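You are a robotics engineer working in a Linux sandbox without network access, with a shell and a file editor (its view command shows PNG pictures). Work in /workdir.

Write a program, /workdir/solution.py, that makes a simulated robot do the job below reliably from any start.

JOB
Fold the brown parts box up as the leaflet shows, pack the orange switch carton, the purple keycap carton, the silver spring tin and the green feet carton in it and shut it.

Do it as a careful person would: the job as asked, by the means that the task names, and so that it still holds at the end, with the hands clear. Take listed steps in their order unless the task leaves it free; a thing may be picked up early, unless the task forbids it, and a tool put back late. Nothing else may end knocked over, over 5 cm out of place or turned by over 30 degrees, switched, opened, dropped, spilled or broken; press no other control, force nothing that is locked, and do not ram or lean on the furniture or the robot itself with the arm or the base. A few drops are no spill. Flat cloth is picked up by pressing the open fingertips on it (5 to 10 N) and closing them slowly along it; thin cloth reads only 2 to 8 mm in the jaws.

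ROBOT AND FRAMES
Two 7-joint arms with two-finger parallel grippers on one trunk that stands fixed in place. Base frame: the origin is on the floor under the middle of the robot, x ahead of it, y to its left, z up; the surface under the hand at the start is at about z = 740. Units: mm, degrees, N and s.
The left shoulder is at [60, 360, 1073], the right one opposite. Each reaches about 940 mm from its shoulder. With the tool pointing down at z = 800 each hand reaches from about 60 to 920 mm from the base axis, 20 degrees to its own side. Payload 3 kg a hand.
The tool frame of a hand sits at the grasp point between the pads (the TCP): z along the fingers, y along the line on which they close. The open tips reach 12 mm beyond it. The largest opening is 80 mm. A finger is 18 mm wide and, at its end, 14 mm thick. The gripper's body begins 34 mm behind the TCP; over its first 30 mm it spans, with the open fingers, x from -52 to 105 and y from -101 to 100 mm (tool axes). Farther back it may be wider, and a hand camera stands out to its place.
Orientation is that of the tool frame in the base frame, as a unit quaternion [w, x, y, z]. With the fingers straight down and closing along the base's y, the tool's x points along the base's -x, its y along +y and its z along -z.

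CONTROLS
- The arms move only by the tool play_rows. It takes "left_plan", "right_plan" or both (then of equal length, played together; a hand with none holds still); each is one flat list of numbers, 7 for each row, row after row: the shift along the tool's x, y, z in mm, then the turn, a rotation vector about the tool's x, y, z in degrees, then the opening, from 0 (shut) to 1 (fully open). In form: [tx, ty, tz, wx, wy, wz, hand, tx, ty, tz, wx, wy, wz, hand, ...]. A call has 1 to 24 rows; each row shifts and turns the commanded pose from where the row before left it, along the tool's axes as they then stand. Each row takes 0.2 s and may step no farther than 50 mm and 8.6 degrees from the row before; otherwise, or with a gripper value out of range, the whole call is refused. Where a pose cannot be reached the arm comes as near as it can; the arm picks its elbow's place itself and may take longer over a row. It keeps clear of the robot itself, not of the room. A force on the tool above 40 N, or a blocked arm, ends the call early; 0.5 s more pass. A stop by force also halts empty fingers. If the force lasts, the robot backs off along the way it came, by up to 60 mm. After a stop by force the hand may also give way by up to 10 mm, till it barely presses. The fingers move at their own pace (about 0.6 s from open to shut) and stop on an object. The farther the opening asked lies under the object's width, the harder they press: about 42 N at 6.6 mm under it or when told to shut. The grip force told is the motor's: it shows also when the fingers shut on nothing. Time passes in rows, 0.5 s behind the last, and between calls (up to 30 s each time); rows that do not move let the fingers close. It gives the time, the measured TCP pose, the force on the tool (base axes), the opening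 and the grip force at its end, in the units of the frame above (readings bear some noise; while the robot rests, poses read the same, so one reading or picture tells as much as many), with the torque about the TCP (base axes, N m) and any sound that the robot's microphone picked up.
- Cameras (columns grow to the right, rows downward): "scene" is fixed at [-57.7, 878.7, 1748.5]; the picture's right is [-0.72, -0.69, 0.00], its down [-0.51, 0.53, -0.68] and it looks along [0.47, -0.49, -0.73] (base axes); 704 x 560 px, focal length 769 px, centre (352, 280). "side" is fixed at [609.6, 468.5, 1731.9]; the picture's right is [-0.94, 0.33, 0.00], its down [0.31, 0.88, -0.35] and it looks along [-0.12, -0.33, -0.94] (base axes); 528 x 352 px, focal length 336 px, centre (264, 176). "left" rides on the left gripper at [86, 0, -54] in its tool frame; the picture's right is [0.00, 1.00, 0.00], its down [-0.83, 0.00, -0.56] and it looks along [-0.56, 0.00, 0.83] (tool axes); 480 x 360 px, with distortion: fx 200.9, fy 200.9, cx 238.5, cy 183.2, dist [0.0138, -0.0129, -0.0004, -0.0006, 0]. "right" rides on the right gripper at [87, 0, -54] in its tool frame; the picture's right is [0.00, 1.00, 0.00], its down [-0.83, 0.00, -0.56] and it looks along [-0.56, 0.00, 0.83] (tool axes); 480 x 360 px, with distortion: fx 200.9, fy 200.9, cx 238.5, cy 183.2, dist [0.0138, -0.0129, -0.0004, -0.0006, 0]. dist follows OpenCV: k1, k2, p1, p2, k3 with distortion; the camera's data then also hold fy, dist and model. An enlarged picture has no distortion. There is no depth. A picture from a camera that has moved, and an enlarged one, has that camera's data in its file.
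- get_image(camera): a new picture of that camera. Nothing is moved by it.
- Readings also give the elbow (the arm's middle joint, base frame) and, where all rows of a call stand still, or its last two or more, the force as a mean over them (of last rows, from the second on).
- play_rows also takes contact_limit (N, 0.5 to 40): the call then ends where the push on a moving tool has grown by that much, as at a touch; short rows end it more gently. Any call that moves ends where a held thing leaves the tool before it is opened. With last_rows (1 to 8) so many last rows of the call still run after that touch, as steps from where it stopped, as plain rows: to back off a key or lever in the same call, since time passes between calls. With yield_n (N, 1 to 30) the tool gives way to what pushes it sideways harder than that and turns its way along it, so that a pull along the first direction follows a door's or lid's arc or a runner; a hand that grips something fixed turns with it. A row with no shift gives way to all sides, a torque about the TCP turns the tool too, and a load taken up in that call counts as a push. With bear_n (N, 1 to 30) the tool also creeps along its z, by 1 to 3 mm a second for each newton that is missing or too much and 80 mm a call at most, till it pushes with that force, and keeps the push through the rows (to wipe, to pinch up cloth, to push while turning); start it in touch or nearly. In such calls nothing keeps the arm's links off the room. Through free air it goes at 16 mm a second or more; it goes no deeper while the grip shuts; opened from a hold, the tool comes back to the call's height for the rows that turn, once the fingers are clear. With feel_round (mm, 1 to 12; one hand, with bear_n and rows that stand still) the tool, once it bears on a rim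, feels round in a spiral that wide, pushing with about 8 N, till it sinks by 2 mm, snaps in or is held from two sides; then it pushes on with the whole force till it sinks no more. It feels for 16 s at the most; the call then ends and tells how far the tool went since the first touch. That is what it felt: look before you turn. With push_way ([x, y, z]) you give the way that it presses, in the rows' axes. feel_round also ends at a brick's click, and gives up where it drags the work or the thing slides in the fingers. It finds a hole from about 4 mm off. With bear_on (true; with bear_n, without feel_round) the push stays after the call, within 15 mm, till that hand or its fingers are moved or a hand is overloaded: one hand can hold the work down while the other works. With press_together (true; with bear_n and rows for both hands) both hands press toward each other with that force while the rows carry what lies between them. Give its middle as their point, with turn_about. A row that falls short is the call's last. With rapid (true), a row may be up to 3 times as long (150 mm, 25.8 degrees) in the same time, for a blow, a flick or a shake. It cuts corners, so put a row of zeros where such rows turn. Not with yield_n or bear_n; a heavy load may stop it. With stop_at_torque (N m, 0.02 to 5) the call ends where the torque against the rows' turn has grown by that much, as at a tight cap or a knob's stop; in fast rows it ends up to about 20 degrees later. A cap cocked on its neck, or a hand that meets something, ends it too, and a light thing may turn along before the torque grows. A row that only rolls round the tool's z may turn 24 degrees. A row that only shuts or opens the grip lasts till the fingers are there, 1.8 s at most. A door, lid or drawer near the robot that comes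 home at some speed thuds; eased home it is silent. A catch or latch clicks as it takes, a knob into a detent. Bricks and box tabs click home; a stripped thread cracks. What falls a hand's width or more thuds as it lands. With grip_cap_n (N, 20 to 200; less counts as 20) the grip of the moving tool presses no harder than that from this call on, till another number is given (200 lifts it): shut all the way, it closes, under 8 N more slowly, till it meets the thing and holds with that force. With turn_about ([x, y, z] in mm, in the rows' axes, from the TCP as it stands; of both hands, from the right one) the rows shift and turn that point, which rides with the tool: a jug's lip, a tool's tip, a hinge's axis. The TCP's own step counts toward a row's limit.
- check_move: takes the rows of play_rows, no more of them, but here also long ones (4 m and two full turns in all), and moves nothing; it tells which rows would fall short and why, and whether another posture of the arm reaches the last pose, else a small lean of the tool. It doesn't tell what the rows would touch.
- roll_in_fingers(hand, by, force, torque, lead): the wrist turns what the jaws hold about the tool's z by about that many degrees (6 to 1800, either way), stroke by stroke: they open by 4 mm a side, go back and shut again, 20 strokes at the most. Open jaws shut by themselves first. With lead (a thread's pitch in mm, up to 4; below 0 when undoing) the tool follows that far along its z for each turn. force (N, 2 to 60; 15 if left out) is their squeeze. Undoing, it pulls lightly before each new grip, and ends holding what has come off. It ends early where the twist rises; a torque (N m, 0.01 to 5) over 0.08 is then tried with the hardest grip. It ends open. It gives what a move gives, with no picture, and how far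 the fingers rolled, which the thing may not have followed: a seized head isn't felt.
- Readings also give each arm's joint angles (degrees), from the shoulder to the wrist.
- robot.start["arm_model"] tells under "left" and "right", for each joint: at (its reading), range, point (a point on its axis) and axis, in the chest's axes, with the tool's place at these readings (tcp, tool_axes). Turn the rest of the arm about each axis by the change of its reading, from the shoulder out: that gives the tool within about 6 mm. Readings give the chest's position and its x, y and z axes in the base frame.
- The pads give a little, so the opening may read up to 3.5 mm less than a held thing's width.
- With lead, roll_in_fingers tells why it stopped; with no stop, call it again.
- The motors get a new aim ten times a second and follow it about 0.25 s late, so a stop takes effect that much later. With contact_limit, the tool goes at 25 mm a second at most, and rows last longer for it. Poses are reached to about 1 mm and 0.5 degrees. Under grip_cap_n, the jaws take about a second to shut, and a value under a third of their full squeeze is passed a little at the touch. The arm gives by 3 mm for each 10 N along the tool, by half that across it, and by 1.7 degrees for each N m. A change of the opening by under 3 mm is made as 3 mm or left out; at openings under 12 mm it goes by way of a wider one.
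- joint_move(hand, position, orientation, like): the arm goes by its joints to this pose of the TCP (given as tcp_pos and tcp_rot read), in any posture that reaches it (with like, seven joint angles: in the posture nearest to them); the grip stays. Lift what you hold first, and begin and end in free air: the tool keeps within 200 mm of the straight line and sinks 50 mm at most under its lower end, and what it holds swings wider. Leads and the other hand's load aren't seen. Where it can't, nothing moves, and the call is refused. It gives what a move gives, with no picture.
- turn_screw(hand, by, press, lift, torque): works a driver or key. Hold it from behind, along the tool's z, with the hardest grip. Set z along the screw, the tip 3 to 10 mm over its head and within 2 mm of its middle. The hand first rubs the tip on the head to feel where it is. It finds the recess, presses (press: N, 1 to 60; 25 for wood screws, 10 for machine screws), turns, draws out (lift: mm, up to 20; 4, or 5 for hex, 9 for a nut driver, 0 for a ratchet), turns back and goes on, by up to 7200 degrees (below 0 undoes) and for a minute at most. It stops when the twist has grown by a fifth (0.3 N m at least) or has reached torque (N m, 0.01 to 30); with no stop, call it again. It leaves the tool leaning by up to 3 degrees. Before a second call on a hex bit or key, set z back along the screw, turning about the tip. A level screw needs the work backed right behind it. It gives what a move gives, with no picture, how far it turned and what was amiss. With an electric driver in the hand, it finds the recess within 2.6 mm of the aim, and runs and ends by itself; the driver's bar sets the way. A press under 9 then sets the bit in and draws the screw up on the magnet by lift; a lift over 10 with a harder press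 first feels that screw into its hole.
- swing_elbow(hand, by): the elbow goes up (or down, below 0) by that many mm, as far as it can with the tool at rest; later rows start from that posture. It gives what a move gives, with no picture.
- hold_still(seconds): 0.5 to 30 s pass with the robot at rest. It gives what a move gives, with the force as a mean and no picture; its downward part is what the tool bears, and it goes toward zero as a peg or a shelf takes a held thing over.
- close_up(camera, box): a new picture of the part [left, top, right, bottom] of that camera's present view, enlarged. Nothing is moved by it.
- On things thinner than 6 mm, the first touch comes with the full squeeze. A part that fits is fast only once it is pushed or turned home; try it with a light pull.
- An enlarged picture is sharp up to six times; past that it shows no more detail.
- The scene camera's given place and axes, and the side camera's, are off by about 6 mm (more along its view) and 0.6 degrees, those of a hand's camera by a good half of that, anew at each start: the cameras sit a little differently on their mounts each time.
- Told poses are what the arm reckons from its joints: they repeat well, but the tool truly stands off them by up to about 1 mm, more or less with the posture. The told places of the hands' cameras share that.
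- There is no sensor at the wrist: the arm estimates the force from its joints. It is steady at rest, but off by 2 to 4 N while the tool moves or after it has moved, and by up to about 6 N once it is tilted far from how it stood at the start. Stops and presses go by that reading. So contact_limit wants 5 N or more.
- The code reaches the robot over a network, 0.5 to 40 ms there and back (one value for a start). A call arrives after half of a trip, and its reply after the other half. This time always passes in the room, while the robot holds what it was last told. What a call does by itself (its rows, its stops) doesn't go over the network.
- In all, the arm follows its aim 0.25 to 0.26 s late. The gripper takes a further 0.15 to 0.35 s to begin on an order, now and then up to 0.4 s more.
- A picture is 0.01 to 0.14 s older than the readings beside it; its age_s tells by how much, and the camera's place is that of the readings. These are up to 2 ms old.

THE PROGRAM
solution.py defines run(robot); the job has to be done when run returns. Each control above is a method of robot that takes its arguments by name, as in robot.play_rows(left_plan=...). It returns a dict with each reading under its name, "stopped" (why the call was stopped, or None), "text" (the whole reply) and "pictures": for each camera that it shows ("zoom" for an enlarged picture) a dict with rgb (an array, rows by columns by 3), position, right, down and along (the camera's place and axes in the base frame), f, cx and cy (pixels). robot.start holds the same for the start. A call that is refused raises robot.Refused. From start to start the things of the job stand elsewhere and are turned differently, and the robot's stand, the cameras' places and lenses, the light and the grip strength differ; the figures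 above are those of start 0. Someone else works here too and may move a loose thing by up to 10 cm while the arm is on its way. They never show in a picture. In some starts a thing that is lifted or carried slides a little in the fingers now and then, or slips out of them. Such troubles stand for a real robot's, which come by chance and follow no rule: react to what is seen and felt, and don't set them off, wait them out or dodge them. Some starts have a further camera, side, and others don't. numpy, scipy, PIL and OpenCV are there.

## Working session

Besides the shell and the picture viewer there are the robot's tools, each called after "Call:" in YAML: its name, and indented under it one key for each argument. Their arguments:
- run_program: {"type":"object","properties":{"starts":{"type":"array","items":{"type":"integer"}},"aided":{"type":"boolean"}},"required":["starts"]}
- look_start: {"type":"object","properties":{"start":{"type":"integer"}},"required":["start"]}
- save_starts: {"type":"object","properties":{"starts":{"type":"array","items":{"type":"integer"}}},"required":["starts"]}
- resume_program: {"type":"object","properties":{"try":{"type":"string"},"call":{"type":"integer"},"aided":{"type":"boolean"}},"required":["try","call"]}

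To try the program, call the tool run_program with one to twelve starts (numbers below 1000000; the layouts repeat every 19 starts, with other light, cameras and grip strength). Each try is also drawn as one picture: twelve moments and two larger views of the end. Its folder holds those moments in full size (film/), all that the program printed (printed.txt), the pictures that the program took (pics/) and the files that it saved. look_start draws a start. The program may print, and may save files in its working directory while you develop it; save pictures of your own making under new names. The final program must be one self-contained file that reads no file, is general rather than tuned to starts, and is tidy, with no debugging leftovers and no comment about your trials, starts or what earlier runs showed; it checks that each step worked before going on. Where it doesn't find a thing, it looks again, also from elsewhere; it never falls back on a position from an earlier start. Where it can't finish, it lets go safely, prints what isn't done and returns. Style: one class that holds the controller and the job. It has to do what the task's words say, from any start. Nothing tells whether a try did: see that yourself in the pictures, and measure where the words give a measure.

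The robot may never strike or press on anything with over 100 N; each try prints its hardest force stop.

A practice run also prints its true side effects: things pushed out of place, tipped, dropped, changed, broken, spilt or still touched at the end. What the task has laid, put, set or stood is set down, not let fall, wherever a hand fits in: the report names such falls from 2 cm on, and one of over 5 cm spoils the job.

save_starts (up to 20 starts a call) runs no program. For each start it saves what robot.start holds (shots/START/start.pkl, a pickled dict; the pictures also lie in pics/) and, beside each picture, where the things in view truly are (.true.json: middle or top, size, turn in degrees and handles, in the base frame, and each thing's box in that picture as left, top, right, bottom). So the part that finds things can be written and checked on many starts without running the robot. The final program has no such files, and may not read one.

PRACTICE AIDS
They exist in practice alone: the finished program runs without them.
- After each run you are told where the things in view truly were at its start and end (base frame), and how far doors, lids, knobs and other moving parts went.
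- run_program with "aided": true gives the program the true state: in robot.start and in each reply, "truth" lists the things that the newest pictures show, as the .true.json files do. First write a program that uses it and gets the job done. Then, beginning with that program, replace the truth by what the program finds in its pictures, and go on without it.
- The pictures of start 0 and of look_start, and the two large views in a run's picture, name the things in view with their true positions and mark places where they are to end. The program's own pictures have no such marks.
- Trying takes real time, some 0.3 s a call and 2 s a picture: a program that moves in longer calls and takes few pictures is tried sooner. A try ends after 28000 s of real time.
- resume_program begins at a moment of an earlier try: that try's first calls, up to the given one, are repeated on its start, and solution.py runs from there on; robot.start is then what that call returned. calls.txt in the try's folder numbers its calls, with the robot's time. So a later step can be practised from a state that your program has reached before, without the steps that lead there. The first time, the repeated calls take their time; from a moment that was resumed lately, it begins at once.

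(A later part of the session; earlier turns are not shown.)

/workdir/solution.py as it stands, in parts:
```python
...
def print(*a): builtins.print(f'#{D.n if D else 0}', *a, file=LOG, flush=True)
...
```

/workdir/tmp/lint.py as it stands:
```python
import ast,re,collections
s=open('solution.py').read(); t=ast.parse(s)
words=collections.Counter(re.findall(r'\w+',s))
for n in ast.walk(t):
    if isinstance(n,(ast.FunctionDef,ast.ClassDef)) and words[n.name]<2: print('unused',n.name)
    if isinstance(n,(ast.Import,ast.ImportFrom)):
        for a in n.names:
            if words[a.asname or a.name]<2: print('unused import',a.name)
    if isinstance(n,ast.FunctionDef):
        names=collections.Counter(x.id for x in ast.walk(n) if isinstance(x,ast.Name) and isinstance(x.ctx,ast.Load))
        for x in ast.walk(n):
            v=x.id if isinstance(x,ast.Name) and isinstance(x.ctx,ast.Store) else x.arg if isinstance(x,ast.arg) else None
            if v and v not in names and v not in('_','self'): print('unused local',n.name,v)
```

```bash
cd /workdir; cat src/c_vision.py src/d_watch.py
```

```text
    # ---------------------------------------------------------------- seeing

    def photograph(self, hand):
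        """A picture without distortion, with the parts that the robot hides marked."""
        picture = self.call('get_image', camera=hand)['pictures'][hand]
        K = np.array([[picture['f'], 0, picture['cx']], [0, picture.get('fy', picture['f']), picture['cy']], [0, 0, 1]])
        rgb = np.asarray(picture['rgb'], np.float32)
        maps = cv2.initUndistortRectifyMap(K, np.asarray(picture.get('dist', np.zeros(5)), float), None, K,
                                           rgb.shape[1::-1], cv2.CV_32FC1)
        view = {'hand': hand, 'K': K, 'eye': vec(*picture['position']),
                'axes': np.array([picture[key] for key in ('right', 'down', 'along')], float),
                'rgb': cv2.remap(rgb, *maps, cv2.INTER_LINEAR, borderMode=cv2.BORDER_REPLICATE)}
        robot = []
        for which in HANDS:
            point, R, opening = self.measured(which)
            parts = gripper(opening)
            if which != hand:
                parts += [block((-55, 110), (-20, 20), (-90, -42)), block((-70, 70), (-70, 90), (-360, -108))]
            robot += [part @ R.T + point for part in parts]
        view['hidden'] = cv2.dilate(self.silhouette(view, robot), np.ones((9, 9), np.uint8)) > 0
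        if hand not in self.white:
            self.white[hand] = self.table_colour(view)
        return self.classify(view)

    def classify(self, view):
        """Add three maps: 'plain' is 1 on the table and 0 on card in any shade, 'card' marks the brown pixels,
        'cover' those where no outline can be made out."""
        red, green, blue = np.moveaxis(view['rgb'] / self.white[view['hand']], -1, 0)
        view['plain'] = ((blue - 0.62 * red) / 0.38).astype(np.float32)
        red, green, blue = (cv2.GaussianBlur(c, (0, 0), 0.8) for c in (red, green, blue))
        warmth = (red - blue) / (red + green + blue + 0.05)
        view['card'] = (warmth > 0.065) & (warmth < 0.33) & (green < red) & (green > blue) & (red > 0.12)
        view['cover'] = view['hidden'] | (np.maximum(red, blue) < 0.4) & ~view['card']
        return view

    def table_colour(self, view):
        spots = block(np.arange(400, 760, 6), np.arange(-350, 560, 6), [TABLE])
        rgb = self.sample(view, view['rgb'], spots)[self.visible(view, spots)]
        warmth = (rgb[:, 0] - rgb[:, 2]) / (rgb.sum(1) + 1)
        grey = (warmth > -0.08) & (warmth < 0.1) & (rgb.min(1) > 60)
        if grey.sum() < 100:
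            raise Setback('the table is not in view')
        return np.median(rgb[grey & (warmth <= np.percentile(warmth[grey], 70))], 0)

    def to_camera(self, view, points, mount=None):
        mount = self.mount[view['hand']] if mount is None else mount
        return ((points - view['eye']) @ view['axes'].T - mount[:3]) @ rot(mount[3:])

    def project(self, view, points, mount=None):
        local = self.to_camera(view, points, mount)
        return (local / np.maximum(local[..., 2:], 1e-3)) @ view['K'][:2].T

    @staticmethod
    def lookup(image, pixels, outside=0):
        """An image's values at pixel coordinates of any shape."""
        flat = np.clip(pixels, -9999, 9999).astype(np.float32).reshape(-1, 2)
        rows = np.resize(flat, (len(flat) // 1000 + 1, 1000, 2))
        values = cv2.remap(image.astype(np.float32), rows, None, cv2.INTER_LINEAR, borderValue=outside)
        return values.reshape(-1, *image.shape[2:])[:len(flat)].reshape(pixels.shape[:-1] + image.shape[2:])

    def sample(self, view, image, points):
        return self.lookup(image, self.project(view, points))

    def visible(self, view, points):
        return self.sample(view, ~view['hidden'], points) > 0.99

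    def rim(self, view, solid):
        """The corners of a convex solid's outline in a view, as weights of the solid's own corners."""
        depth = self.to_camera(view, solid)[:, 2] - 15
        own = np.eye(len(solid))
        weights = [*own[depth > 0], *((depth[i] * own[j] - depth[j] * own[i]) / (depth[i] - depth[j])
                                      for i in np.flatnonzero(depth > 0) for j in np.flatnonzero(depth <= 0))]
        if len(weights) < 3:
            return own[:0]
        weights = np.array(weights)
        pixels = self.project(view, weights @ solid).astype(np.float32)
        return weights[cv2.convexHull(pixels, returnPoints=False).ravel()]

    def silhouette(self, view, solids):
        mask = np.zeros(view['rgb'].shape[:2], np.uint8)
        for solid in solids:
            corners = self.rim(view, solid) @ solid
            if len(corners) > 2:
                cv2.fillPoly(mask, [np.round(8 * self.project(view, corners)).astype(np.int32)], 1, shift=3)
        return mask

    def outline(self, view, solids, cover):
        """Spots along the visible outline of solids, as weights of all their corners, and its normals."""
        starts = np.cumsum([0, *map(len, solids)])
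        spots, normals = [np.zeros((0, starts[-1]))], [np.zeros((0, 2))]
        for solid, start in zip(solids, starts):
            rim = self.rim(view, solid)
            pixels = self.project(view, rim @ solid)
            for i in range(len(rim)):
                count = round(np.linalg.norm((rim[i] - rim[i - 1]) @ solid) / 4)
                du, dv = pixels[i] - pixels[i - 1]
                if count and np.hypot(du, dv) > 1:
                    t = (np.arange(count)[:, None] + 0.5) / count
                    spots.append(np.zeros((count, starts[-1])))
                    spots[-1][:, start:start + len(solid)] = rim[i - 1] + (rim[i] - rim[i - 1]) * t
                    normals.append(np.tile(vec(dv, -du) / np.hypot(du, dv), (count, 1)))
        spots, normals = np.vstack(spots), np.vstack(normals)
        across = self.project(view, spots @ np.vstack(solids))[:, None] + normals[:, None] * vec(-3, 2, 4)[:, None]
        free = (self.lookup(self.silhouette(view, solids), across[:, 1:]) < 0.3).all(1)
        free &= (self.lookup(cover, across, outside=1) < 0.01).all(1)
        return spots[free], normals[free]

    def edges(self, image, pixels, normals, reach):
        """How far along each normal the image steps up from about 0 toward 1; NaN where it does not."""
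        offsets = np.arange(-reach - 2.5, reach + 2.6, 0.5)
        line = self.lookup(image, pixels[:, None] + normals[:, None] * offsets[:, None], outside=np.nan)
        inside, outside, slope = line[:, :-10], line[:, 10:], line[:, 7:-3] - line[:, 3:-7]
        offsets = offsets[5:-5]
        good = (outside - inside > 0.3) & (inside < 0.45 * outside)
        merit = np.where(good, np.nan_to_num(slope) * (1 - 0.3 * (offsets / reach) ** 2), 0)
        near = np.abs(offsets - offsets[merit.argmax(1), None]) < 1.1
        weight = np.where(near, np.maximum(np.nan_to_num(slope), 0) ** 3, 0)
        return np.where(merit.max(1) > 0.12, weight @ offsets / (weight.sum(1) + 1e-9), np.nan)

    def fit(self, views, shape, start, spread, image='plain', reaches=(9, 5, 3, 3), mounts=False):
        """Adjust the values of shape(values), a list of convex solids, till its outline lies on the edges.

        With `mounts` the last twelve values are the errors of the two cameras' mounts.
        Gives the values and, for each view, how many outline spots were found and how many looked for.
        """
        def mount(values, view):
            return values[-12:].reshape(2, 6)[list(HANDS).index(view['hand'])] if mounts else None

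        start, spread = np.array(start, float), np.array(spread, float)
        values = start.copy()
        for reach in reaches:
            solids = shape(values)
            trials = [(trial, np.vstack(shape(trial))) for trial in values + 0.05 * np.eye(len(values))]
            slopes, misses, tally = [np.zeros((0, len(values)))], [[]], []
            for view in views:
                spots, normals = self.outline(view, solids, view['cover'])
                pixels = self.project(view, spots @ np.vstack(solids))
                miss = self.edges(view[image], pixels, normals, reach)
                found = np.isfinite(miss)
                moves = [((self.project(view, spots[found] @ corners, mount(trial, view)) - pixels[found])
                          * normals[found]).sum(1) / 0.05 for trial, corners in trials]
                slopes.append(np.array(moves).T)
                misses.append(miss[found])
                tally.append(((np.abs(miss[found]) < 1.5).sum(), len(miss)))
            slope, miss, change = np.vstack(slopes), np.concatenate(misses), np.zeros(len(values))
            for scale in (reach / 2, reach / 4, reach / 6):
                weight = 0.4 / (1 + ((miss - slope @ change) / scale) ** 2)
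                change = np.linalg.solve(slope.T * weight @ slope + np.diag(spread ** -2),
                                         slope.T @ (weight * miss) + (start - values) / spread ** 2)
            values += change
            if mounts:
                self.mount = dict(zip(HANDS, values[-12:].reshape(2, 6).copy()))
        return values, np.array(tally)

    def panels(self, box, angle):
        """The corners of all panels in the base frame."""
        placed = {'floor': (rot(Z, box[2]), vec(*box[:2], TABLE))}
        for name, (parent, crease, azimuth, _) in list(PANELS.items())[1:]:
            R, origin = placed[parent]
            fold = rot(heading(azimuth - 90), angle.get(name, 0))
            placed[name] = R @ fold, origin + R @ (crease - fold @ crease)
        return [PANELS[name][3] @ R.T + origin for name, (R, origin) in placed.items()]

    def fit_box(self, views, spread=(6, 6, 3), reaches=(9, 5, 3, 3)):
        """The box's place and the angles of its raised panels, with the tally of the fit."""
        raised = [name for name in CREASES if self.angle[name] > 0 and name not in self.locked]

        def shape(values):
            return self.panels(values, {**self.angle, **dict(zip(raised, values[3:]))})

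        values, tally = self.fit(views, shape, [*self.box, *(self.angle[name] for name in raised)],
                                 [*spread, *[4] * len(raised)], reaches=reaches)
        return values[:3], dict(zip(raised, np.maximum(values[3:], 0))), tally.sum(0)

    def mismatch(self, views, angle):
        """How many pixels tell against the box having these angles."""
        solids = self.panels(self.box, {**self.angle, **angle})
        return sum(((self.silhouette(view, solids) != view['card']) & ~view['hidden']).sum() for view in views)

    def search(self, views, masks, shape, near, level, cell, half, turns):
        """The place (x, y, yaw) where the shadows that shape(place) casts from the cameras cover the masks best."""
        xs, ys = np.arange(200, 950, cell), np.arange(-450, 750, cell)
        xs, ys = (np.pad(v, half, 'reflect', reflect_type='odd') for v in (xs, ys))
        spots = block(xs, ys, [level]).reshape(len(xs), len(ys), 3)
        on_table = (spots[..., 0] > self.edge + 15) & (spots[..., 0] < self.leaflet + 10)
        maps = [((2 * self.sample(view, mask, spots) - 1) * self.visible(view, spots) * on_table).astype(np.float32)
                for view, mask in zip(views, masks)]
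        best = -np.inf
        for yaw in turns:
            score = 0
            for view, seen in zip(views, maps):
                shadow = np.zeros((2 * half + 1, 2 * half + 1), np.uint8)
                for solid in shape((*near, yaw)):
                    rays = solid - view['eye']
                    cast = (view['eye'] + rays * (level - view['eye'][2]) / rays[:, 2:])[:, :2]
                    corners = np.round((cast - near)[:, ::-1] / cell + half).astype(np.int32)
                    cv2.fillPoly(shadow, [cv2.convexHull(corners)], 1)
                pattern = 2.0 * shadow - cv2.dilate(shadow, np.ones((half // 5 | 1,) * 2, np.uint8))
                score = score + cv2.matchTemplate(seen, pattern.astype(np.float32), cv2.TM_CCORR)
            i, j = np.unravel_index(score.argmax(), score.shape)
            if score[i, j] > best:
                best, place = score[i, j], vec(xs[i + half], ys[j + half], yaw)
        return place

    def search_box(self, views):
        return self.search(views, [view['card'] for view in views], lambda box: self.panels(box, self.angle),
                           vec(520, 200) if self.box is None else self.box[:2], TABLE, 5, 69, range(-180, 180, 3))

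    def coloured(self, view, name):
        """The pixels that have a part's colour; those of the tin are grey and do not blend into the table."""
        rgb = cv2.GaussianBlur(view['rgb'], (0, 0), 0.8)
        hue, saturation, _ = cv2.split(cv2.cvtColor(rgb / self.white[view['hand']], cv2.COLOR_RGB2HSV))
        if PARTS[name].hues:
            low, high = PARTS[name].hues
            brown = (hue > 26) & (hue < 50) & (rgb[..., 0] < 235)
            return (saturation > 0.13) & ((hue - low) % 360 < high - low) & ~brown
        span = view['K'][0, 0] * PARTS[name].size[0] / (view['eye'][2] - TABLE - 20)
        grey = saturation < 0.13
        shade = gaussian_filter(rgb[..., 1] * grey, 3) / (gaussian_filter(1.0 * grey, 3) + 1e-6)
        even = grey & ~binary_dilation(grey & (np.abs(rgb[..., 1] - shade) > 6))
        _, areas = cv2.connectedComponents(even.astype(np.uint8), connectivity=4)
        table = even & (np.bincount(areas.ravel())[areas] > 2 * span ** 2)
        return binary_opening(grey & ~table, iterations=2)

    def cover(self, view, point):
        """The pixels where the robot, or a panel that stands before a point, hides what lies there."""
        before = [panel for panel in self.panels(self.box, self.angle)
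                  if np.prod((np.array([view['eye'], point]) - panel[0]) @ (panel[len(panel) // 2] - panel[0])) < 0]
        return view['hidden'] | (self.silhouette(view, before) > 0)

    def set_off(self, view, solid):
        """Add the map 'ground', 0 for the colours inside a solid's outline and 1 for those round it; set 'cover'."""
        view['cover'] = self.cover(view, solid.mean(0))
        mask = self.silhouette(view, [solid])
        ring = cv2.dilate(mask, np.ones((25, 25))) - cv2.dilate(mask, np.ones((5, 5)))
        bins = tuple(np.moveaxis(view['rgb'].clip(0, 255).astype(int) // 8, -1, 0))
        shares = []
        for area in (cv2.erode(mask, np.ones((5, 5))), ring):
            counts = np.zeros((32, 32, 32))
            np.add.at(counts, bins, area * ~view['cover'])
            shares.append(gaussian_filter(counts, 1.0)[bins] / (counts.sum() + 1) + 1e-6)
        view['ground'] = (shares[1] / sum(shares)).astype(np.float32)
        return (mask > 0) & ~view['cover']

    def fit_part(self, views, name, place):
        """A part's (x, y, yaw, level) fitted from near `place`, or None if it is not seen there."""
        spread = [6, 6, 6 if PARTS[name].hues else 0.1, 2 if len(views) > 1 else 0.1]
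        for reaches in ((8, 5), (4, 3), (3, 3)):
            areas = [self.set_off(view, top_face(name, *place)) for view in views]
            place, tally = self.fit(views, lambda values: [top_face(name, *values)], place, spread, 'ground', reaches)
        found, sought = tally.sum(0)
        share = np.mean([self.coloured(view, name)[area].sum() / (area.sum() + 1) for view, area in zip(views, areas)])
        return place if found > 0.65 * sought + 3 and share > 0.2 else None

    def search_part(self, views, name, near):
        part = PARTS[name]
        masks = [self.coloured(view, name) for view in views]
        for _ in range(3):
            rough = self.search(views, masks, lambda place: [top_face(name, *place)], near,
                                TABLE + CARD + part.size[2], 2.5, 30, range(0, 180, 10) if part.hues else [0])
            place = self.fit_part(views, name, (*rough, TABLE + CARD))
            if place is not None:
                return place
            for view, mask in zip(views, masks):
                mask &= self.silhouette(view, [top_face(name, *rough)]) == 0
        return None

    def fit_upset(self, views, masks, name, near, stance, level):
        """How well a part that rests about like `stance` on `level` covers the masks, and how it then lies."""
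        corners = body(name, 0, stance)
        lit = slice(None) if PARTS[name].hues else corners[:, 2] > 8
        height = level + corners[:, 2].max()

        def pose(place, change=(0,) * 6):
            return vec(*place[:2], height) + change[:3], rot(change[3:], 2) @ rot(Z, place[2]) @ stance

        place = self.search(views, masks, lambda place: [body(name, *pose(place))[lit]], near, height, 2.5, 40,
                            range(0, 180, 15))
        votes = [(mask - 0.4) * ~self.cover(view, pose(place)[0]) for view, mask in zip(views, masks)]

        def cost(change):
            solid = body(name, *pose(place, change))
            agreement = sum(vote[self.silhouette(view, [solid[lit]]) > 0].sum() for view, vote in zip(views, votes))
            return 30 * abs(min(solid[:, 2]) - level) ** 0.7 + 2 * np.hypot(*change[3:5]) - agreement

        best = np.zeros(6)
        for step in (10, 6, 3):
            options = {'initial_simplex': best + step * np.eye(7, 6), 'maxfev': 200}
            best = minimize(cost, best, method='Nelder-Mead', options=options).x
        return -cost(best), pose(place, best)

    def search_upset(self, views, name, near):
        """The middle and the axes of a part that may stand, lean or lie on something, or None if it is not seen."""
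        masks = [self.coloured(view, name) for view in views]
        rests = [(np.eye(3), 0), (np.eye(3), 20), (rot(X, 90), 0), (rot(Y, 90), 0)]
        merit, pose = max((self.fit_upset(views, masks, name, near, stance, TABLE + CARD + up) for stance, up in rests),
                          key=lambda fit: fit[0])
        return pose if merit > (400 if PARTS[name].hues else 80) else None

    # ---------------------------------------------------------------- keeping track of the box

    def lookout(self, hand, middle=None, camera=90, toward=90, lean=15, offset=(0, 190)):
        """A pose high on the hand's own side from which its camera sees the box; given for the left hand."""
        side = HANDS[hand]
        x, y = np.clip(self.at((0, 45, 0))[:2] if middle is None else middle, (420, 60), (620, 330))
        return vec(x + offset[0], y + side * offset[1], TABLE + 230), tool(side * camera, side * toward, lean), OPEN

    def look(self, **how):
        self.travel({hand: self.lookout(hand, **how) for hand in HANDS}, 130)
        return [self.photograph(hand) for hand in HANDS]

    def aside(self, hand):
        return self.lookout(hand, (450, 220), offset=(0, 370))

    def stand_aside(self, hand):
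        self.travel({hand: self.aside(hand)}, 130)

    def survey(self):
        """Look for the flat blank from one place after another."""
        for middle in ((520, 200), (520, 200), (460, 60), (600, 330), (600, 60), (460, 330)):
            try:
                return self.measure_blank(middle)
            except Setback as why:
                print(f'looking for the blank: {why}')
                self.regroup()
        raise Impasse('the flat blank was not found')

    def measure_blank(self, middle):
        """Find the blank, and from it the errors of the cameras' mounts and the free part of the table."""
        self.mount = {hand: np.zeros(6) for hand in HANDS}
        self.box = self.search_box(self.look(middle=middle))
        self.settle_arms()
        views = (self.look() + self.look(camera=180, toward=60, lean=25, offset=(-30, 140))
                 + self.look(camera=0, toward=130, lean=30, offset=(20, 140)))
        values, tally = self.fit(views, lambda values: self.panels(values, self.angle),
                                 [*self.box, *np.zeros(12)], [20, 20, 5, *[4, 4, 4, 0.5, 0.5, 0.5] * 2],
                                 reaches=(14, 9, 6, 4, 3, 3), mounts=True)
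        if (tally[:, 0] <= 0.6 * tally[:, 1] + 20).any():
            raise Setback('its outline was not made out')
        self.box = values[:3]
        self.measure_table(views)
        self.travel({hand: self.lookout(hand) for hand in HANDS}, 130)
        self.settle_arms()

    def map_table(self, views):
        """The axes of a grid on the table, and which of its cells beside the box are seen, are taken, are blue."""
        xs, ys = np.arange(150, 1000, 5), np.arange(-400, 520, 5)
        spots = block(xs, ys, [TABLE]).reshape(len(xs), len(ys), 3)
        known, taken, blue = np.zeros((3, *spots.shape[:2]), bool)
        for view in views:
            rgb = self.sample(view, view['rgb'], spots) / self.white[view['hand']]
            warmth = (rgb[..., 0] - rgb[..., 2]) / (rgb.sum(-1) + 0.05)
            own = cv2.dilate(self.silhouette(view, self.panels(self.box, self.angle)), np.ones((9, 9), np.uint8))
            seen = self.visible(view, spots) & (self.sample(view, own, spots) == 0)
            known |= seen
            taken |= seen & ((np.abs(warmth) > 0.08) | (rgb.max(-1) < 0.35))
            blue |= seen & (warmth < -0.15) & (rgb[..., 2] > 0.2)
        return xs, ys, known, binary_opening(taken, np.ones((3, 3))), binary_opening(blue, np.ones((3, 3)))

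    def measure_table(self, views):
        """Where the table's front edge is, and how near the leaflet and the tray come."""
        xs, ys, _, taken, blue = self.map_table(views)
        across = (taken & ~blue)[:, (ys > 40) & (ys < 400)].T
        self.edge = np.percentile([xs[row & (xs < 480)].max(initial=150) for row in across], 75)
        self.leaflet = np.percentile([xs[row & (xs > self.edge + 400)].min(initial=1000) for row in across], 15) - 25
        i, j = np.nonzero(blue & (xs[:, None] > self.edge) & (xs[:, None] < self.leaflet) & (ys < 200))
        tray = np.column_stack([xs[i], ys[j]])
        self.tray = tray[:, 1].max(initial=-100)
        self.tray_middle = np.median(tray, 0) if len(tray) else vec(520, -170)

    def free_spot(self, views, near, on_tray):
        """A spot with bare table or tray all round it, handy for the right arm and not far from `near`."""
        xs, ys, known, taken, blue = self.map_table(views)
        x, y = np.meshgrid(xs, ys, indexing='ij')
        room = 5 * distance_transform_edt((blue if on_tray else known & ~taken) & (x > self.edge) & (x < self.leaflet))
        handy = (self.bearing('right', (x, y))[0] > 440) & (x < 700) & (y > -300) & (y < self.box[1])
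        best = np.argmax(40 * handy + np.minimum(room, 90) - 0.05 * np.hypot(x - near[0], y - near[1]))
        return vec(x.flat[best], y.flat[best], TABLE)

    def read_box(self, views, unsure):
        """Fit the box with the `unsure` angles as expected and as searched for; keep the better fit if it is good."""
        self.box = self.fit_box(views, (15, 15, 6), (16, 10, 6, 3))[0]
        expected = dict(self.angle)
        fits = [(*self.fit_box(views, reaches=(5, 3, 3)), expected, -20)]
        for name in unsure:
            self.angle[name] = min(range(0, 121, 5), key=lambda a: self.mismatch(views, {name: a})
                                   + abs(a - expected[name]))
        fits.append((*self.fit_box(views, reaches=(5, 3, 3)), self.angle, 0))
        box, refined, (found, sought), angle, _ = max(fits, key=lambda fit: 2 * fit[2][0] - fit[2][1] + fit[4])
        good = found > 0.7 * sought + 40
        self.box, self.angle = box, {**angle, **refined} if good else expected
        return good

    def inspect(self, worked=()):
        """Look at the box from both sides and update its place and its angles, above all those just worked on."""
        loose = [name for name in CREASES if name not in self.locked]
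        for middle in (None, None, (520, 200), (460, 60), (600, 330)):
            try:
                views = self.look(middle=middle)
                for attempt, unsure in enumerate((worked, worked, loose)):
                    if attempt == 1:
                        self.box = self.search_box(views)
                    if self.read_box(views, [name for name in unsure if name in loose]):
                        self.settle_arms()
                        return
            except Setback as why:
                print(f'looking at the box: {why}')
                self.regroup()
        raise Impasse('the box was lost from sight')

    def approach(self, hand, pose, height=88):
        """Go over a box-frame pose and, before a step first touches the box, make sure that it has not moved."""
        self.hover(hand, pose, height)
        if self.untouched:
            box, _, (found, sought) = self.fit_box([self.photograph(which) for which in HANDS], (2, 2, 0.7))
            if found < 0.4 * sought or np.linalg.norm(box - self.box) > 4.5:
                raise Setback('the box has moved')
            self.untouched = False

    def achieve(self, what, done, work, tries=4):
        """Repeat a step until the box is seen to be as `done` asks. The step notes the angles that it aims for."""
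        for _ in range(tries):
            if done():
                return
            before, self.untouched = dict(self.angle), True
            try:
                work()
            except Setback as why:
                print(f'{what}: {why}')
                self.let_go()
            self.inspect([name for name in CREASES if self.angle[name] != before[name]])
        if not done():
            raise Impasse(f'could not {what}')

    def let_go(self):
        """Open the fingers where they are and lift both hands clear, the left one first."""
        for hand in HANDS:
            wide = min(OPEN, self.width(hand) + 14) if self.locked else OPEN
            for by, opening in ((0, wide), (15, None), (70, None)):
                try:
                    if self.aim[hand][0][2] < TABLE + 225 or not by:
                        self.nudge(hand, by * Z, opening, step=10)
                except Setback as why:
                    print(f'while letting go: {why}')
            self.resync(hand)
```

```bash
cd /workdir; cat tr.py; sed -n 18,46p runs/104_start2013/calls.txt | cut -c1-200
```

```text
"""tr.py run_dir_prefix from to : per-call trace"""
import sys,glob,pickle,numpy as np
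from scipy.spatial.transform import Rotation as Rot
np.set_printoptions(precision=1,suppress=True,linewidth=200)
def trace(p):
    f=open(sorted(glob.glob(f'runs/{p}*'))[0]+'/trace.pkl','rb'); out=[]
    while True:
        try: out.append(pickle.load(f))
        except EOFError: return out
def line(c):
    r=c['reply']; s=f"#{c['n']} {c['who'][0]}"
    if c['control']!='play_rows': s+=' '+c['control']
    b=c['box'] if c['box'] is not None else np.zeros(3); B=Rot.from_euler('z',-b[2],degrees=True).as_matrix()
    for h in('left','right'):
        if h+'_plan' in c['args']:
            p,R,o=c['aim'][h]; t=B@(p+12*R[:,2]-[b[0],b[1],740])
            s+=f" {h[0]}{len(c['args'][h+'_plan'])//7} {t.round()} lag{B@(np.array(r[h+'_tcp_pos'])-p)} w{r[h+'_gripper_width']} F{(B@np.array(r[h+'_wrist_force'])).round()}"
    for k in r:
        if k in('stopped','heard') and r[k] or 'reach' in k: s+=f' {k}:{str(r[k])[:70]}'
    import re
    return re.sub(r'\.(?=[ \]])','',re.sub(' +',' ',s)).replace('[ ','[').replace(' ]',']')
if __name__=='__main__':
    for c in trace(sys.argv[1]):
        if int(sys.argv[2])<=c['n']<=int(sys.argv[3]) and c['control']!='get_image':
            print(line(c))
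            if len(sys.argv)>4: print(c['text'])
18 26.9 s joint_move
19 26.9 s check_move
20 28.4 s play_rows
21 30.5 s play_rows
22 33.6 s play_rows
23 33.6 s get_image
24 33.6 s get_image
25 35.4 s play_rows
26 36.9 s play_rows
27 38.4 s play_rows
28 39.1 s play_rows
29 40.0 s play_rows
30 41.1 s play_rows
31 43.0 s play_rows
32 46.1 s play_rows
33 47.0 s play_rows
34 48.1 s play_rows
35 49.0 s play_rows
36 51.0 s play_rows
37 51.7 s play_rows
38 52.6 s play_rows
39 54.5 s play_rows
40 57.4 s play_rows
41 57.4 s get_image
42 57.4 s get_image
43 59.3 s joint_move
44 60.1 s joint_move
45 60.1 s check_move
46 61.7 s play_rows
```

```bash
cd /workdir; cat src/f_pack.py src/g_shut.py
```

```text
    # ---------------------------------------------------------------- packing

    def look_down(self, spot, camera):
        self.travel({'right': (vec(*spot[:2], TABLE + 210) + 70 * heading(camera), tool(camera), OPEN)}, 130)
        return self.photograph('right')

    def find_part(self, name):
        """Look for a part where it was last, on the tray, in the box and round about, till it is seen lying flat."""
        spots = [self.tray_middle, self.box[:2], (420, -60), (650, -60), (420, -300), (650, -300)]
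        if name in self.seen:
            spots.insert(0, np.clip(self.seen[name][:2], (420, -300), (650, 170)))
        for spot in spots:
            views = [self.look_down(spot, camera) for camera in (180, 270)]
            place = self.search_part(views, name, vec(*spot))
            if place is not None and len(self.missed) < 2:
                return place
            views.append(self.look_down(spot, 360))
            pose = self.search_upset(views, name, vec(*spot))
            if pose:
                self.lay_out(name, views, *pose)
                raise Setback(f'the {name} first had to be laid out flat')
        raise Impasse(f'the {name} was not found')

    def best_grip(self, name, views, middle, R):
        """The grip from above on a part lying any way that best clears the box and the other parts."""
        places = {part: self.search_part(views, part, middle[:2]) for part in PARTS if part != name}
        solids = self.panels(self.box, self.angle)
        solids += [top_face(part, *place) for part, place in places.items() if place is not None]
        edges = np.vstack([np.linspace(a, b, 40) for solid in solids for a, b in itertools.combinations(solid, 2)])
        spans = list(zip(R.T, PARTS[name].size))
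        if not PARTS[name].hues:
            spans += [(heading(azimuth), PARTS[name].size[0]) for azimuth in range(0, 180, 20)]
        point = vec(*middle[:2], max(middle[2] - 3, body(name, middle, R)[:, 2].max() - 33, TABLE + 8))
        choices = []
        for (axis, span), margin in itertools.product(spans, (30, 18, 8)):
            camera = wrap(2 * np.degrees(np.arctan2(-axis[0], axis[1])), 540) / 2
            pose = tip(point, tool(camera), min(OPEN, span + margin))
            x, y, z = ((edges - pose[0]) @ pose[1]).T
            fingers = (np.abs(x) < 11) & (np.abs(y) < pose[2] / 2 + np.interp(z, (-34, TIP), (26, 15))) & (z < TIP)
            clashes = (fingers | (np.abs(x) < 22) & (np.abs(y) < 102) & (z < -34)).sum()
            repeats = sum(abs(pose[1][:, 1] @ missed[1][:, 1]) > 0.9 for missed in self.missed)
            awkward = 40 * axis[2] ** 2 + 40 / (pose[2] - span) + 2 * (span < 27)
            choices.append((3 * clashes ** 0.5 + 3 * repeats + awkward, pose))
        return min(choices, key=lambda choice: choice[0])[1]

    def lower(self, pose, step=5):
        """Come down to a base-frame pose or till something is touched. Gives the height that is left."""
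        self.play({'right': [pose]}, step, may_touch=True, contact_limit=9)
        return self.measured('right')[0][2] - pose[0][2]

    def release(self):
        self.nudge('right', opening=min(OPEN, self.width('right') + 8))
        self.rise('right', 100)

    def lay_out(self, name, views, middle, R):
        """Take a part that stands, leans or is hemmed in to a free spot, and lean it over there if it may stand."""
        tin = not PARTS[name].hues
        grip = self.best_grip(name, views, middle, R)
        spot = self.free_spot([*views, self.look_down(self.tray_middle, 270)], middle, on_tray=tin)
        self.seen[name] = middle
        self.missed.append(grip)
        self.travel({'right': grip}, 130)
        self.play({'right': [shifted(grip, 35 * Z)]})
        if self.lower(grip) > 7:
            raise Setback(f'the fingers cannot get round the {name}')
        self.nudge('right', opening=0)
        if self.width('right') < 13:
            raise Setback(f'the fingers missed the {name}')
        self.missed, self.seen[name] = [], spot
        if self.width('right') < 27:
            down = tip(spot + 50 * Z, tool(315, 225, 42), 0)
        else:
            down = tip(spot + 7 * Z, tool(315, 135, 48 if tin or abs(R[2, 2]) < 0.7 else 0), 0)
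        self.travel({'right': down}, grip[0][2] + 75 - TABLE)
        self.play({'right': [(vec(*down[0][:2], TABLE + 65), down[1], 0)]}, 25)
        self.lower(down, 4)
        self.nudge('right', opening=OPEN)
        self.nudge('right', -50 * down[1][:, 2], step=15)
        self.rise('right', 130)

    def pick(self, name):
        """Come down on a part, looking again on the way, and grip it. Gives the pose of the grip."""
        width = PARTS[name].size[1]
        self.seen[name] = place = self.find_part(name)
        camera = wrap(2 * (place[2] if PARTS[name].hues else self.box[2]), 540) / 2

        def grip(up=0.0, opening=width + 13):
            turn = wrap(2 * (place[2] - camera)) / 2 if PARTS[name].hues else 0
            return tip((*place[:2], place[3] + 9 + up), tool(camera + turn), opening)

        self.missed.append(grip())
        for up in (85, 30):
            self.travel({'right': grip(up)}, 0)
            self.play({'right': [grip(up)]})
            seen = self.fit_part([self.photograph('right')], name, place)
            if seen is None and len(self.missed) == 1:
                raise Setback(f'the {name} has moved')
            place = place if seen is None else seen
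        self.play({'right': [grip(30)]})
        if self.lower(grip()) > 3:
            raise Setback(f'the fingers cannot get round the {name}')
        self.play({'right': [grip(opening=0)]})
        if not self.holds(name):
            raise Setback(f'the fingers missed the {name}')
        self.missed = []
        return grip(opening=0)

    def holds(self, name):
        return -5 < self.width('right') - PARTS[name].size[1] < 2

    def set_down(self, name):
        """Take the held part over the front wall, at once down to where a fall does no harm, and into its place."""
        (x, y), turn = PARTS[name].place, PARTS[name].turn

        def at(y, up):
            return tip((x, y, CARD + 9 + up), tool(turn), 0)

        self.approach('right', at(-105, 60), 84)
        if not self.holds(name):
            raise Setback(f'the {name} has slipped')
        self.move('right', [at(y - 12, 60), at(y, 58), at(y, 40)])
        left = self.lower(self.to_base(at(y, 6)))
        if left > 5:
            raise Setback(f'something is in the way of the {name}')
        if left < 1.5:
            self.move('right', [at(y, -1)], 2)
        self.release()

    def pack(self, name):
        self.packed.discard(name)
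        self.stand_aside('left')
        grip = self.pick(name)
        try:
            self.set_down(name)
        except Setback:
            if self.width('right') > 13:
                self.travel({'right': grip}, 90)
                self.lower(shifted(grip, -5 * Z), 4)
                self.release()
            self.seen[name] = self.measured('right')[0]
            raise
        self.seen[name] = self.own_place(name)
        self.nudge('right', opening=OPEN)
        place = self.fit_part([self.photograph('right')], name, self.own_place(name))
        if place is not None:
            self.seen[name] = place
            self.packed.add(name)

    def own_place(self, name):
        return vec(*self.at((*PARTS[name].place, 0))[:2], self.box[2] + PARTS[name].turn, TABLE + CARD)

    def is_packed(self, name):
        return name in self.packed and np.linalg.norm(self.seen[name][:2] - self.own_place(name)[:2]) < 8

    # ---------------------------------------------------------------- shutting

    def behind_lid(self, back, lid, along=55, lean=55, depth=3, opening=OPEN):
        """The pose in which the fingertips push on the outside of the lid, so far along it."""
        R, normal = tool(270, 90, lean), vec(0, *circle(back + lid - 90))
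        clear = CARD / 2 - depth + max(0, 17.5 * R[:, 0] @ normal)
        return tip(self.on_lid(back, lid, along) - 22 * X + clear * normal, R, opening, x=8.75)

    def before_flap(self, lid, flap, off=1.5):
        """The pose in which the edge of a pad touches the outside of the flap, with the back wall up."""
        angle = 89.5 + lid + flap
        y, z = self.on_lid(89.5, lid)[1:] + 33 * circle(angle) + off * circle(angle - 90)
        return self.flap_finger(y, max(z, 62))

    @staticmethod
    def flap_finger(y, z):
        return pad((52, y, z), tool(0, 270, 30), 56, 270)

    def raise_lid(self):
        """Hold the front wall down and push back wall and lid over from behind, till the flap hangs over the box."""
        def on_wall(y, z):
            return tip((97, y, z), tool(270, 270, 45), OPEN, x=8.75)

        stations = np.array([(0, 0, 92, 45), (30, 10, 92, 50), (55, 14, 92, 55), (78, 16, 80, 55),
                             (88, 24, 62, 55), (89, 40, 55, 55), (89, 52, 55, 55)])
        back, lid = self.angle['back wall'], self.angle['lid']
        way = [[np.interp(total, stations[:, :2].sum(1), column) for column in stations.T]
               for total in np.arange(141, min(back + lid, 135), -5)[::-1]]
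        entry = self.behind_lid(back, lid, *way[0][2:], depth=-8, opening=32)
        entry = shifted(entry, Z * max(0, 24 - entry[0][2]))
        self.approach('right', on_wall(-58, 62), 130)
        self.move('right', [on_wall(-58, 62), on_wall(-58, 54)], 20)
        self.move('right', [on_wall(-58, 45)], 1.5)
        self.hover('left', shifted(entry, 80 * Y), 200)
        self.angle.update({'back wall': 89.5, 'lid': 90, 'lid flap': 90})
        self.move('left', [shifted(entry, 80 * Y)])
        self.move('left', [entry], 10)
        self.move('left', [self.behind_lid(*station, depth=2, opening=32) for station in way], 12)
        self.move('right', [on_wall(-58, 56), on_wall(-105, 58), on_wall(-140, 100)], 10)

    def shut(self):
        """Bring the lid down while a finger steers the flap in behind the front wall."""
        self.raise_lid()
        self.move('right', [self.flap_finger(-150, 140)])
        self.move('left', [self.behind_lid(89.5, lid) for lid in (56, 60)], 6)
        self.move('right', [self.before_flap(61.5, 60, off) for off in (25, 6)], 15)
        self.move('right', [self.before_flap(61.5, flap) for flap in range(60, 121, 5)], 4)
        way = np.linspace(0, 1, 7)[1:]
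        self.play({'right': [self.to_base(self.before_flap(61.5 + 9 * t, 120 - 3 * t)) for t in way],
                   'left': [self.to_base(self.behind_lid(89.5, 60 + 9 * t)) for t in way]}, 6)
        self.move('left', [self.behind_lid(89.5, lid, lean=lean) for lid, lean in ((72, 53), (74, 51))], 4)
        self.move('right', [self.flap_finger(*spot) for spot in ((-48, 62), (-62, 68), (-90, 110), (-160, 140))], 8)
        for lid, lean in ((80, 42), (84, 38), (88, 35), (90, 35)):
            self.move('left', [self.behind_lid(89.5, lid, lean=lean)], 4)
            if self.lag('left')[2] > 9:
                raise Setback('the flap did not go in')
        self.wait(8)
        self.nudge('left', 20 * Z, step=2)
        self.rise('left', 130)

    # ---------------------------------------------------------------- the job

    def is_shut(self):
        return self.angle['back wall'] > 80 and self.angle['back wall'] + self.angle['lid'] > 174

    def steps(self):
        def checked(what, done, work, tries):
            return what, lambda: self.achieve(what, done, work, tries)

        return [('find the blank', self.survey), ('fold the box', self.fold),
                *(checked(f'pack the {name}', partial(self.is_packed, name), partial(self.pack, name), 10)
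                  for name in PARTS),
                checked('shut the lid', self.is_shut, self.shut, 5)]

    def do_job(self):
        steps = self.steps()
        for k, (_, step) in enumerate(steps):
            try:
                step()
            except (Setback, Impasse, ValueError, cv2.error) as why:
                self.let_go()
                print(f'Stopped: {why}. Not done: {", ".join(what for what, _ in steps[k:])}.')
                return
        print('The box is folded, packed and shut.')


def run(robot):
    BoxPacker(robot).do_job()
```

```bash
cd /workdir; sed -i "s/if h+'_plan' in c\['args'\]:/if h+'_plan' in c['args'] and c['control']=='play_rows':/" tr.py; python3 tr.py 104_start2013 18 70; ls runs/104_start2013/film | head -20
```

```text
#18 settle joint_move
#19 can_play check_move every row is in reach:
#20 stand_aside l5 [156 -295 218] lag[0.3 -0.5 0.1] w79.9 F[-1 2 -1]
#21 hover r8 [195 35 118] lag[-0.6 -0.3 0.1] w79.9 F[0 -1 -1]
#22 hover l9 [-62 -1 77] lag[0.8 -1.4 0.9] w48.0 F[1 1 -0]
#25 pin l2 [-62 -1 10] lag[1 -0.4 0.4] w48.0 F[0 2 0]
#26 pin l5 [-62 -1 6] lag[1 -0.2 0.5] w48.0 F[0 2 1]
#27 pin l5 [-62 -1 -3] lag[-0.1 -0 8.6] w48.0 F[6 1 20]
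#28 pin l1 [-62 -1 -5] lag[-0.1 -0 10] w48.0 F[8 2 25]
#29 hover r2 [151 35 76] lag[0.4 -0.3 -0.3] w79.9 F[0 -0 -1]
#30 lift_edge r3 [112 35 7] lag[0.5 -0 0.2] w79.9 F[0 1 -1]
#31 lift_edge r7 [112 35 0] lag[0.1 -0.1 2.1] w79.9 F[2 3 2]
#32 lift_edge r13 [101 35 1] lag[1.3 0.1 1] w79.9 F[4 3 4]
#33 lift_edge r13 [88 35 28] lag[12.5 0.4 -26.5] w79.9 F[1 1 0] stopped:stopped in row 2 (left hand): the force on the tool passed its limit a
#34 let_go l1 [-62 -1 -5] lag[-1.6 0.2 10.5] w79.7 F[-2 2 3]
#35 let_go l2 [-62 -1 10] lag[-0.7 -0.6 9.2] w79.9 F[0 1 -0]
#36 let_go l7 [-62 -1 80] lag[-0.5 -0.1 9.5] w79.9 F[1 1 -2]
#37 let_go r1 [100 35 2] lag[0.9 -0.6 0.2] w79.9 F[-1 0 -1]
#38 let_go r2 [100 35 17] lag[1 -0.9 -0.3] w79.9 F[-1 0 -1]
#39 let_go r7 [100 35 87] lag[1.3 0.1 -0.1] w79.9 F[-1 0 -1]
#40 look l8 [38 -138 218] lag[-1.3 0 0.1] w79.9 F[-1 0 -1] r8 [-38 228 218] lag[0.6 -0.8 0.2] w79.9 F[0 -0 -1]
#43 settle joint_move
#44 settle joint_move
#45 can_play check_move every row is in reach:
#46 stand_aside r5 [13 425 218] lag[0.6 0.5 0.1] w79.9 F[0 -1 -1]
#47 hover l7 [-195 -35 118] lag[0.2 0.5 -0.2] w79.9 F[0 -0 1]
#48 hover r11 [62 1 77] lag[-0 0.8 0.2] w48.0 F[1 -0 -0]
#51 pin r2 [62 1 10] lag[-0.2 0.1 0.8] w48.0 F[0 -2 -1]
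#52 pin r5 [62 1 6] lag[0.2 0.4 0.8] w48.0 F[1 -2 0]
#53 pin r5 [62 1 -3] lag[-0.2 -0.3 9] w48.0 F[2 3 14]
#54 pin r3 [62 1 -7] lag[-0.2 -0.3 13.1] w48.0 F[3 6 21]
#55 hover l2 [-151 -35 76] lag[-0.4 0.1 1.2] w79.9 F[-1 1 -2]
#56 lift_edge l3 [-112 -35 7] lag[0.8 0.3 0.5] w79.9 F[-1 2 2]
#57 lift_edge l7 [-112 -35 0] lag[0.4 0.2 1.5] w79.7 F[2 1 4]
#58 lift_edge l12 [-101 -35 1] lag[-3 -0.4 2.2] w79.9 F[-11 -0 0]
#59 lift_edge l13 [-89 -35 29] lag[-3 -1 3.5] w79.9 F[-11 -2 3]
#60 lift_edge l10 [-131 -35 10] lag[0.8 0.3 1.2] w44.0 F[-0 1 -1]
#61 lift_edge l2 [-130 -35 5] lag[1.2 0.3 0.7] w44.0 F[-0 -0 -1]
#62 lift_edge l6 [-118 -35 5] lag[-0.2 -0.2 1.9] w44.5 F[-3 -1 -0]
#63 lift_edge l1 [-118 -35 5] lag[-1.8 0 2.3] w45.2 F[-6 0 0]
#64 lift_edge l24 [-102 -35 37] lag[-0.1 0.4 0.3] w44.5 F[-3 2 -2]
#65 lift_edge l14 [-82 -35 45] lag[-0 0.4 0.7] w44.5 F[-3 1 -2]
#66 wait hold_still
#67 lift_edge l10 [-129 -35 37] lag[1.1 0.5 1.4] w44.0 F[1 1 -1]
#68 hover l3 [-191 -35 76] lag[1.6 0.2 1.8] w0.0 F[0 -0 -1]
#69 unpin r7 [60 1 11] lag[0.8 0.2 0.4] w48.0 F[1 -1 -0]
#70 rise r1 [60 1 19] lag[0.8 0.5 -0.1] w48.0 F[1 0 -1]
00_0s.png
01_34s.png
02_69s.png
03_107s.png
04_156s.png
05_221s.png
06_309s.png
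07_441s.png
08_610s.png
09_717s.png
10_839s.png
11_969s.png
```

```bash
cd /workdir; cat src/*.py > solution.py; python3 -m py_compile solution.py && awk 'length>120' solution.py; python3 tmp/lint.py; wc solution.py; grep -n "truth\|open(\|pickle" solution.py; cp solution.py solution_105.py; cp -r src src_backup_105; python3 -c "print([s%19 for s in range(3012,3031)])"
```

```text
unused run
unused __init__
unused local play plan
unused local play plan
unused local search_part mask
unused local search_part mask
 1469  9211 75803 solution.py
[10, 11, 12, 13, 14, 15, 16, 17, 18, 0, 1, 2, 3, 4, 5, 6, 7, 8, 9]
```

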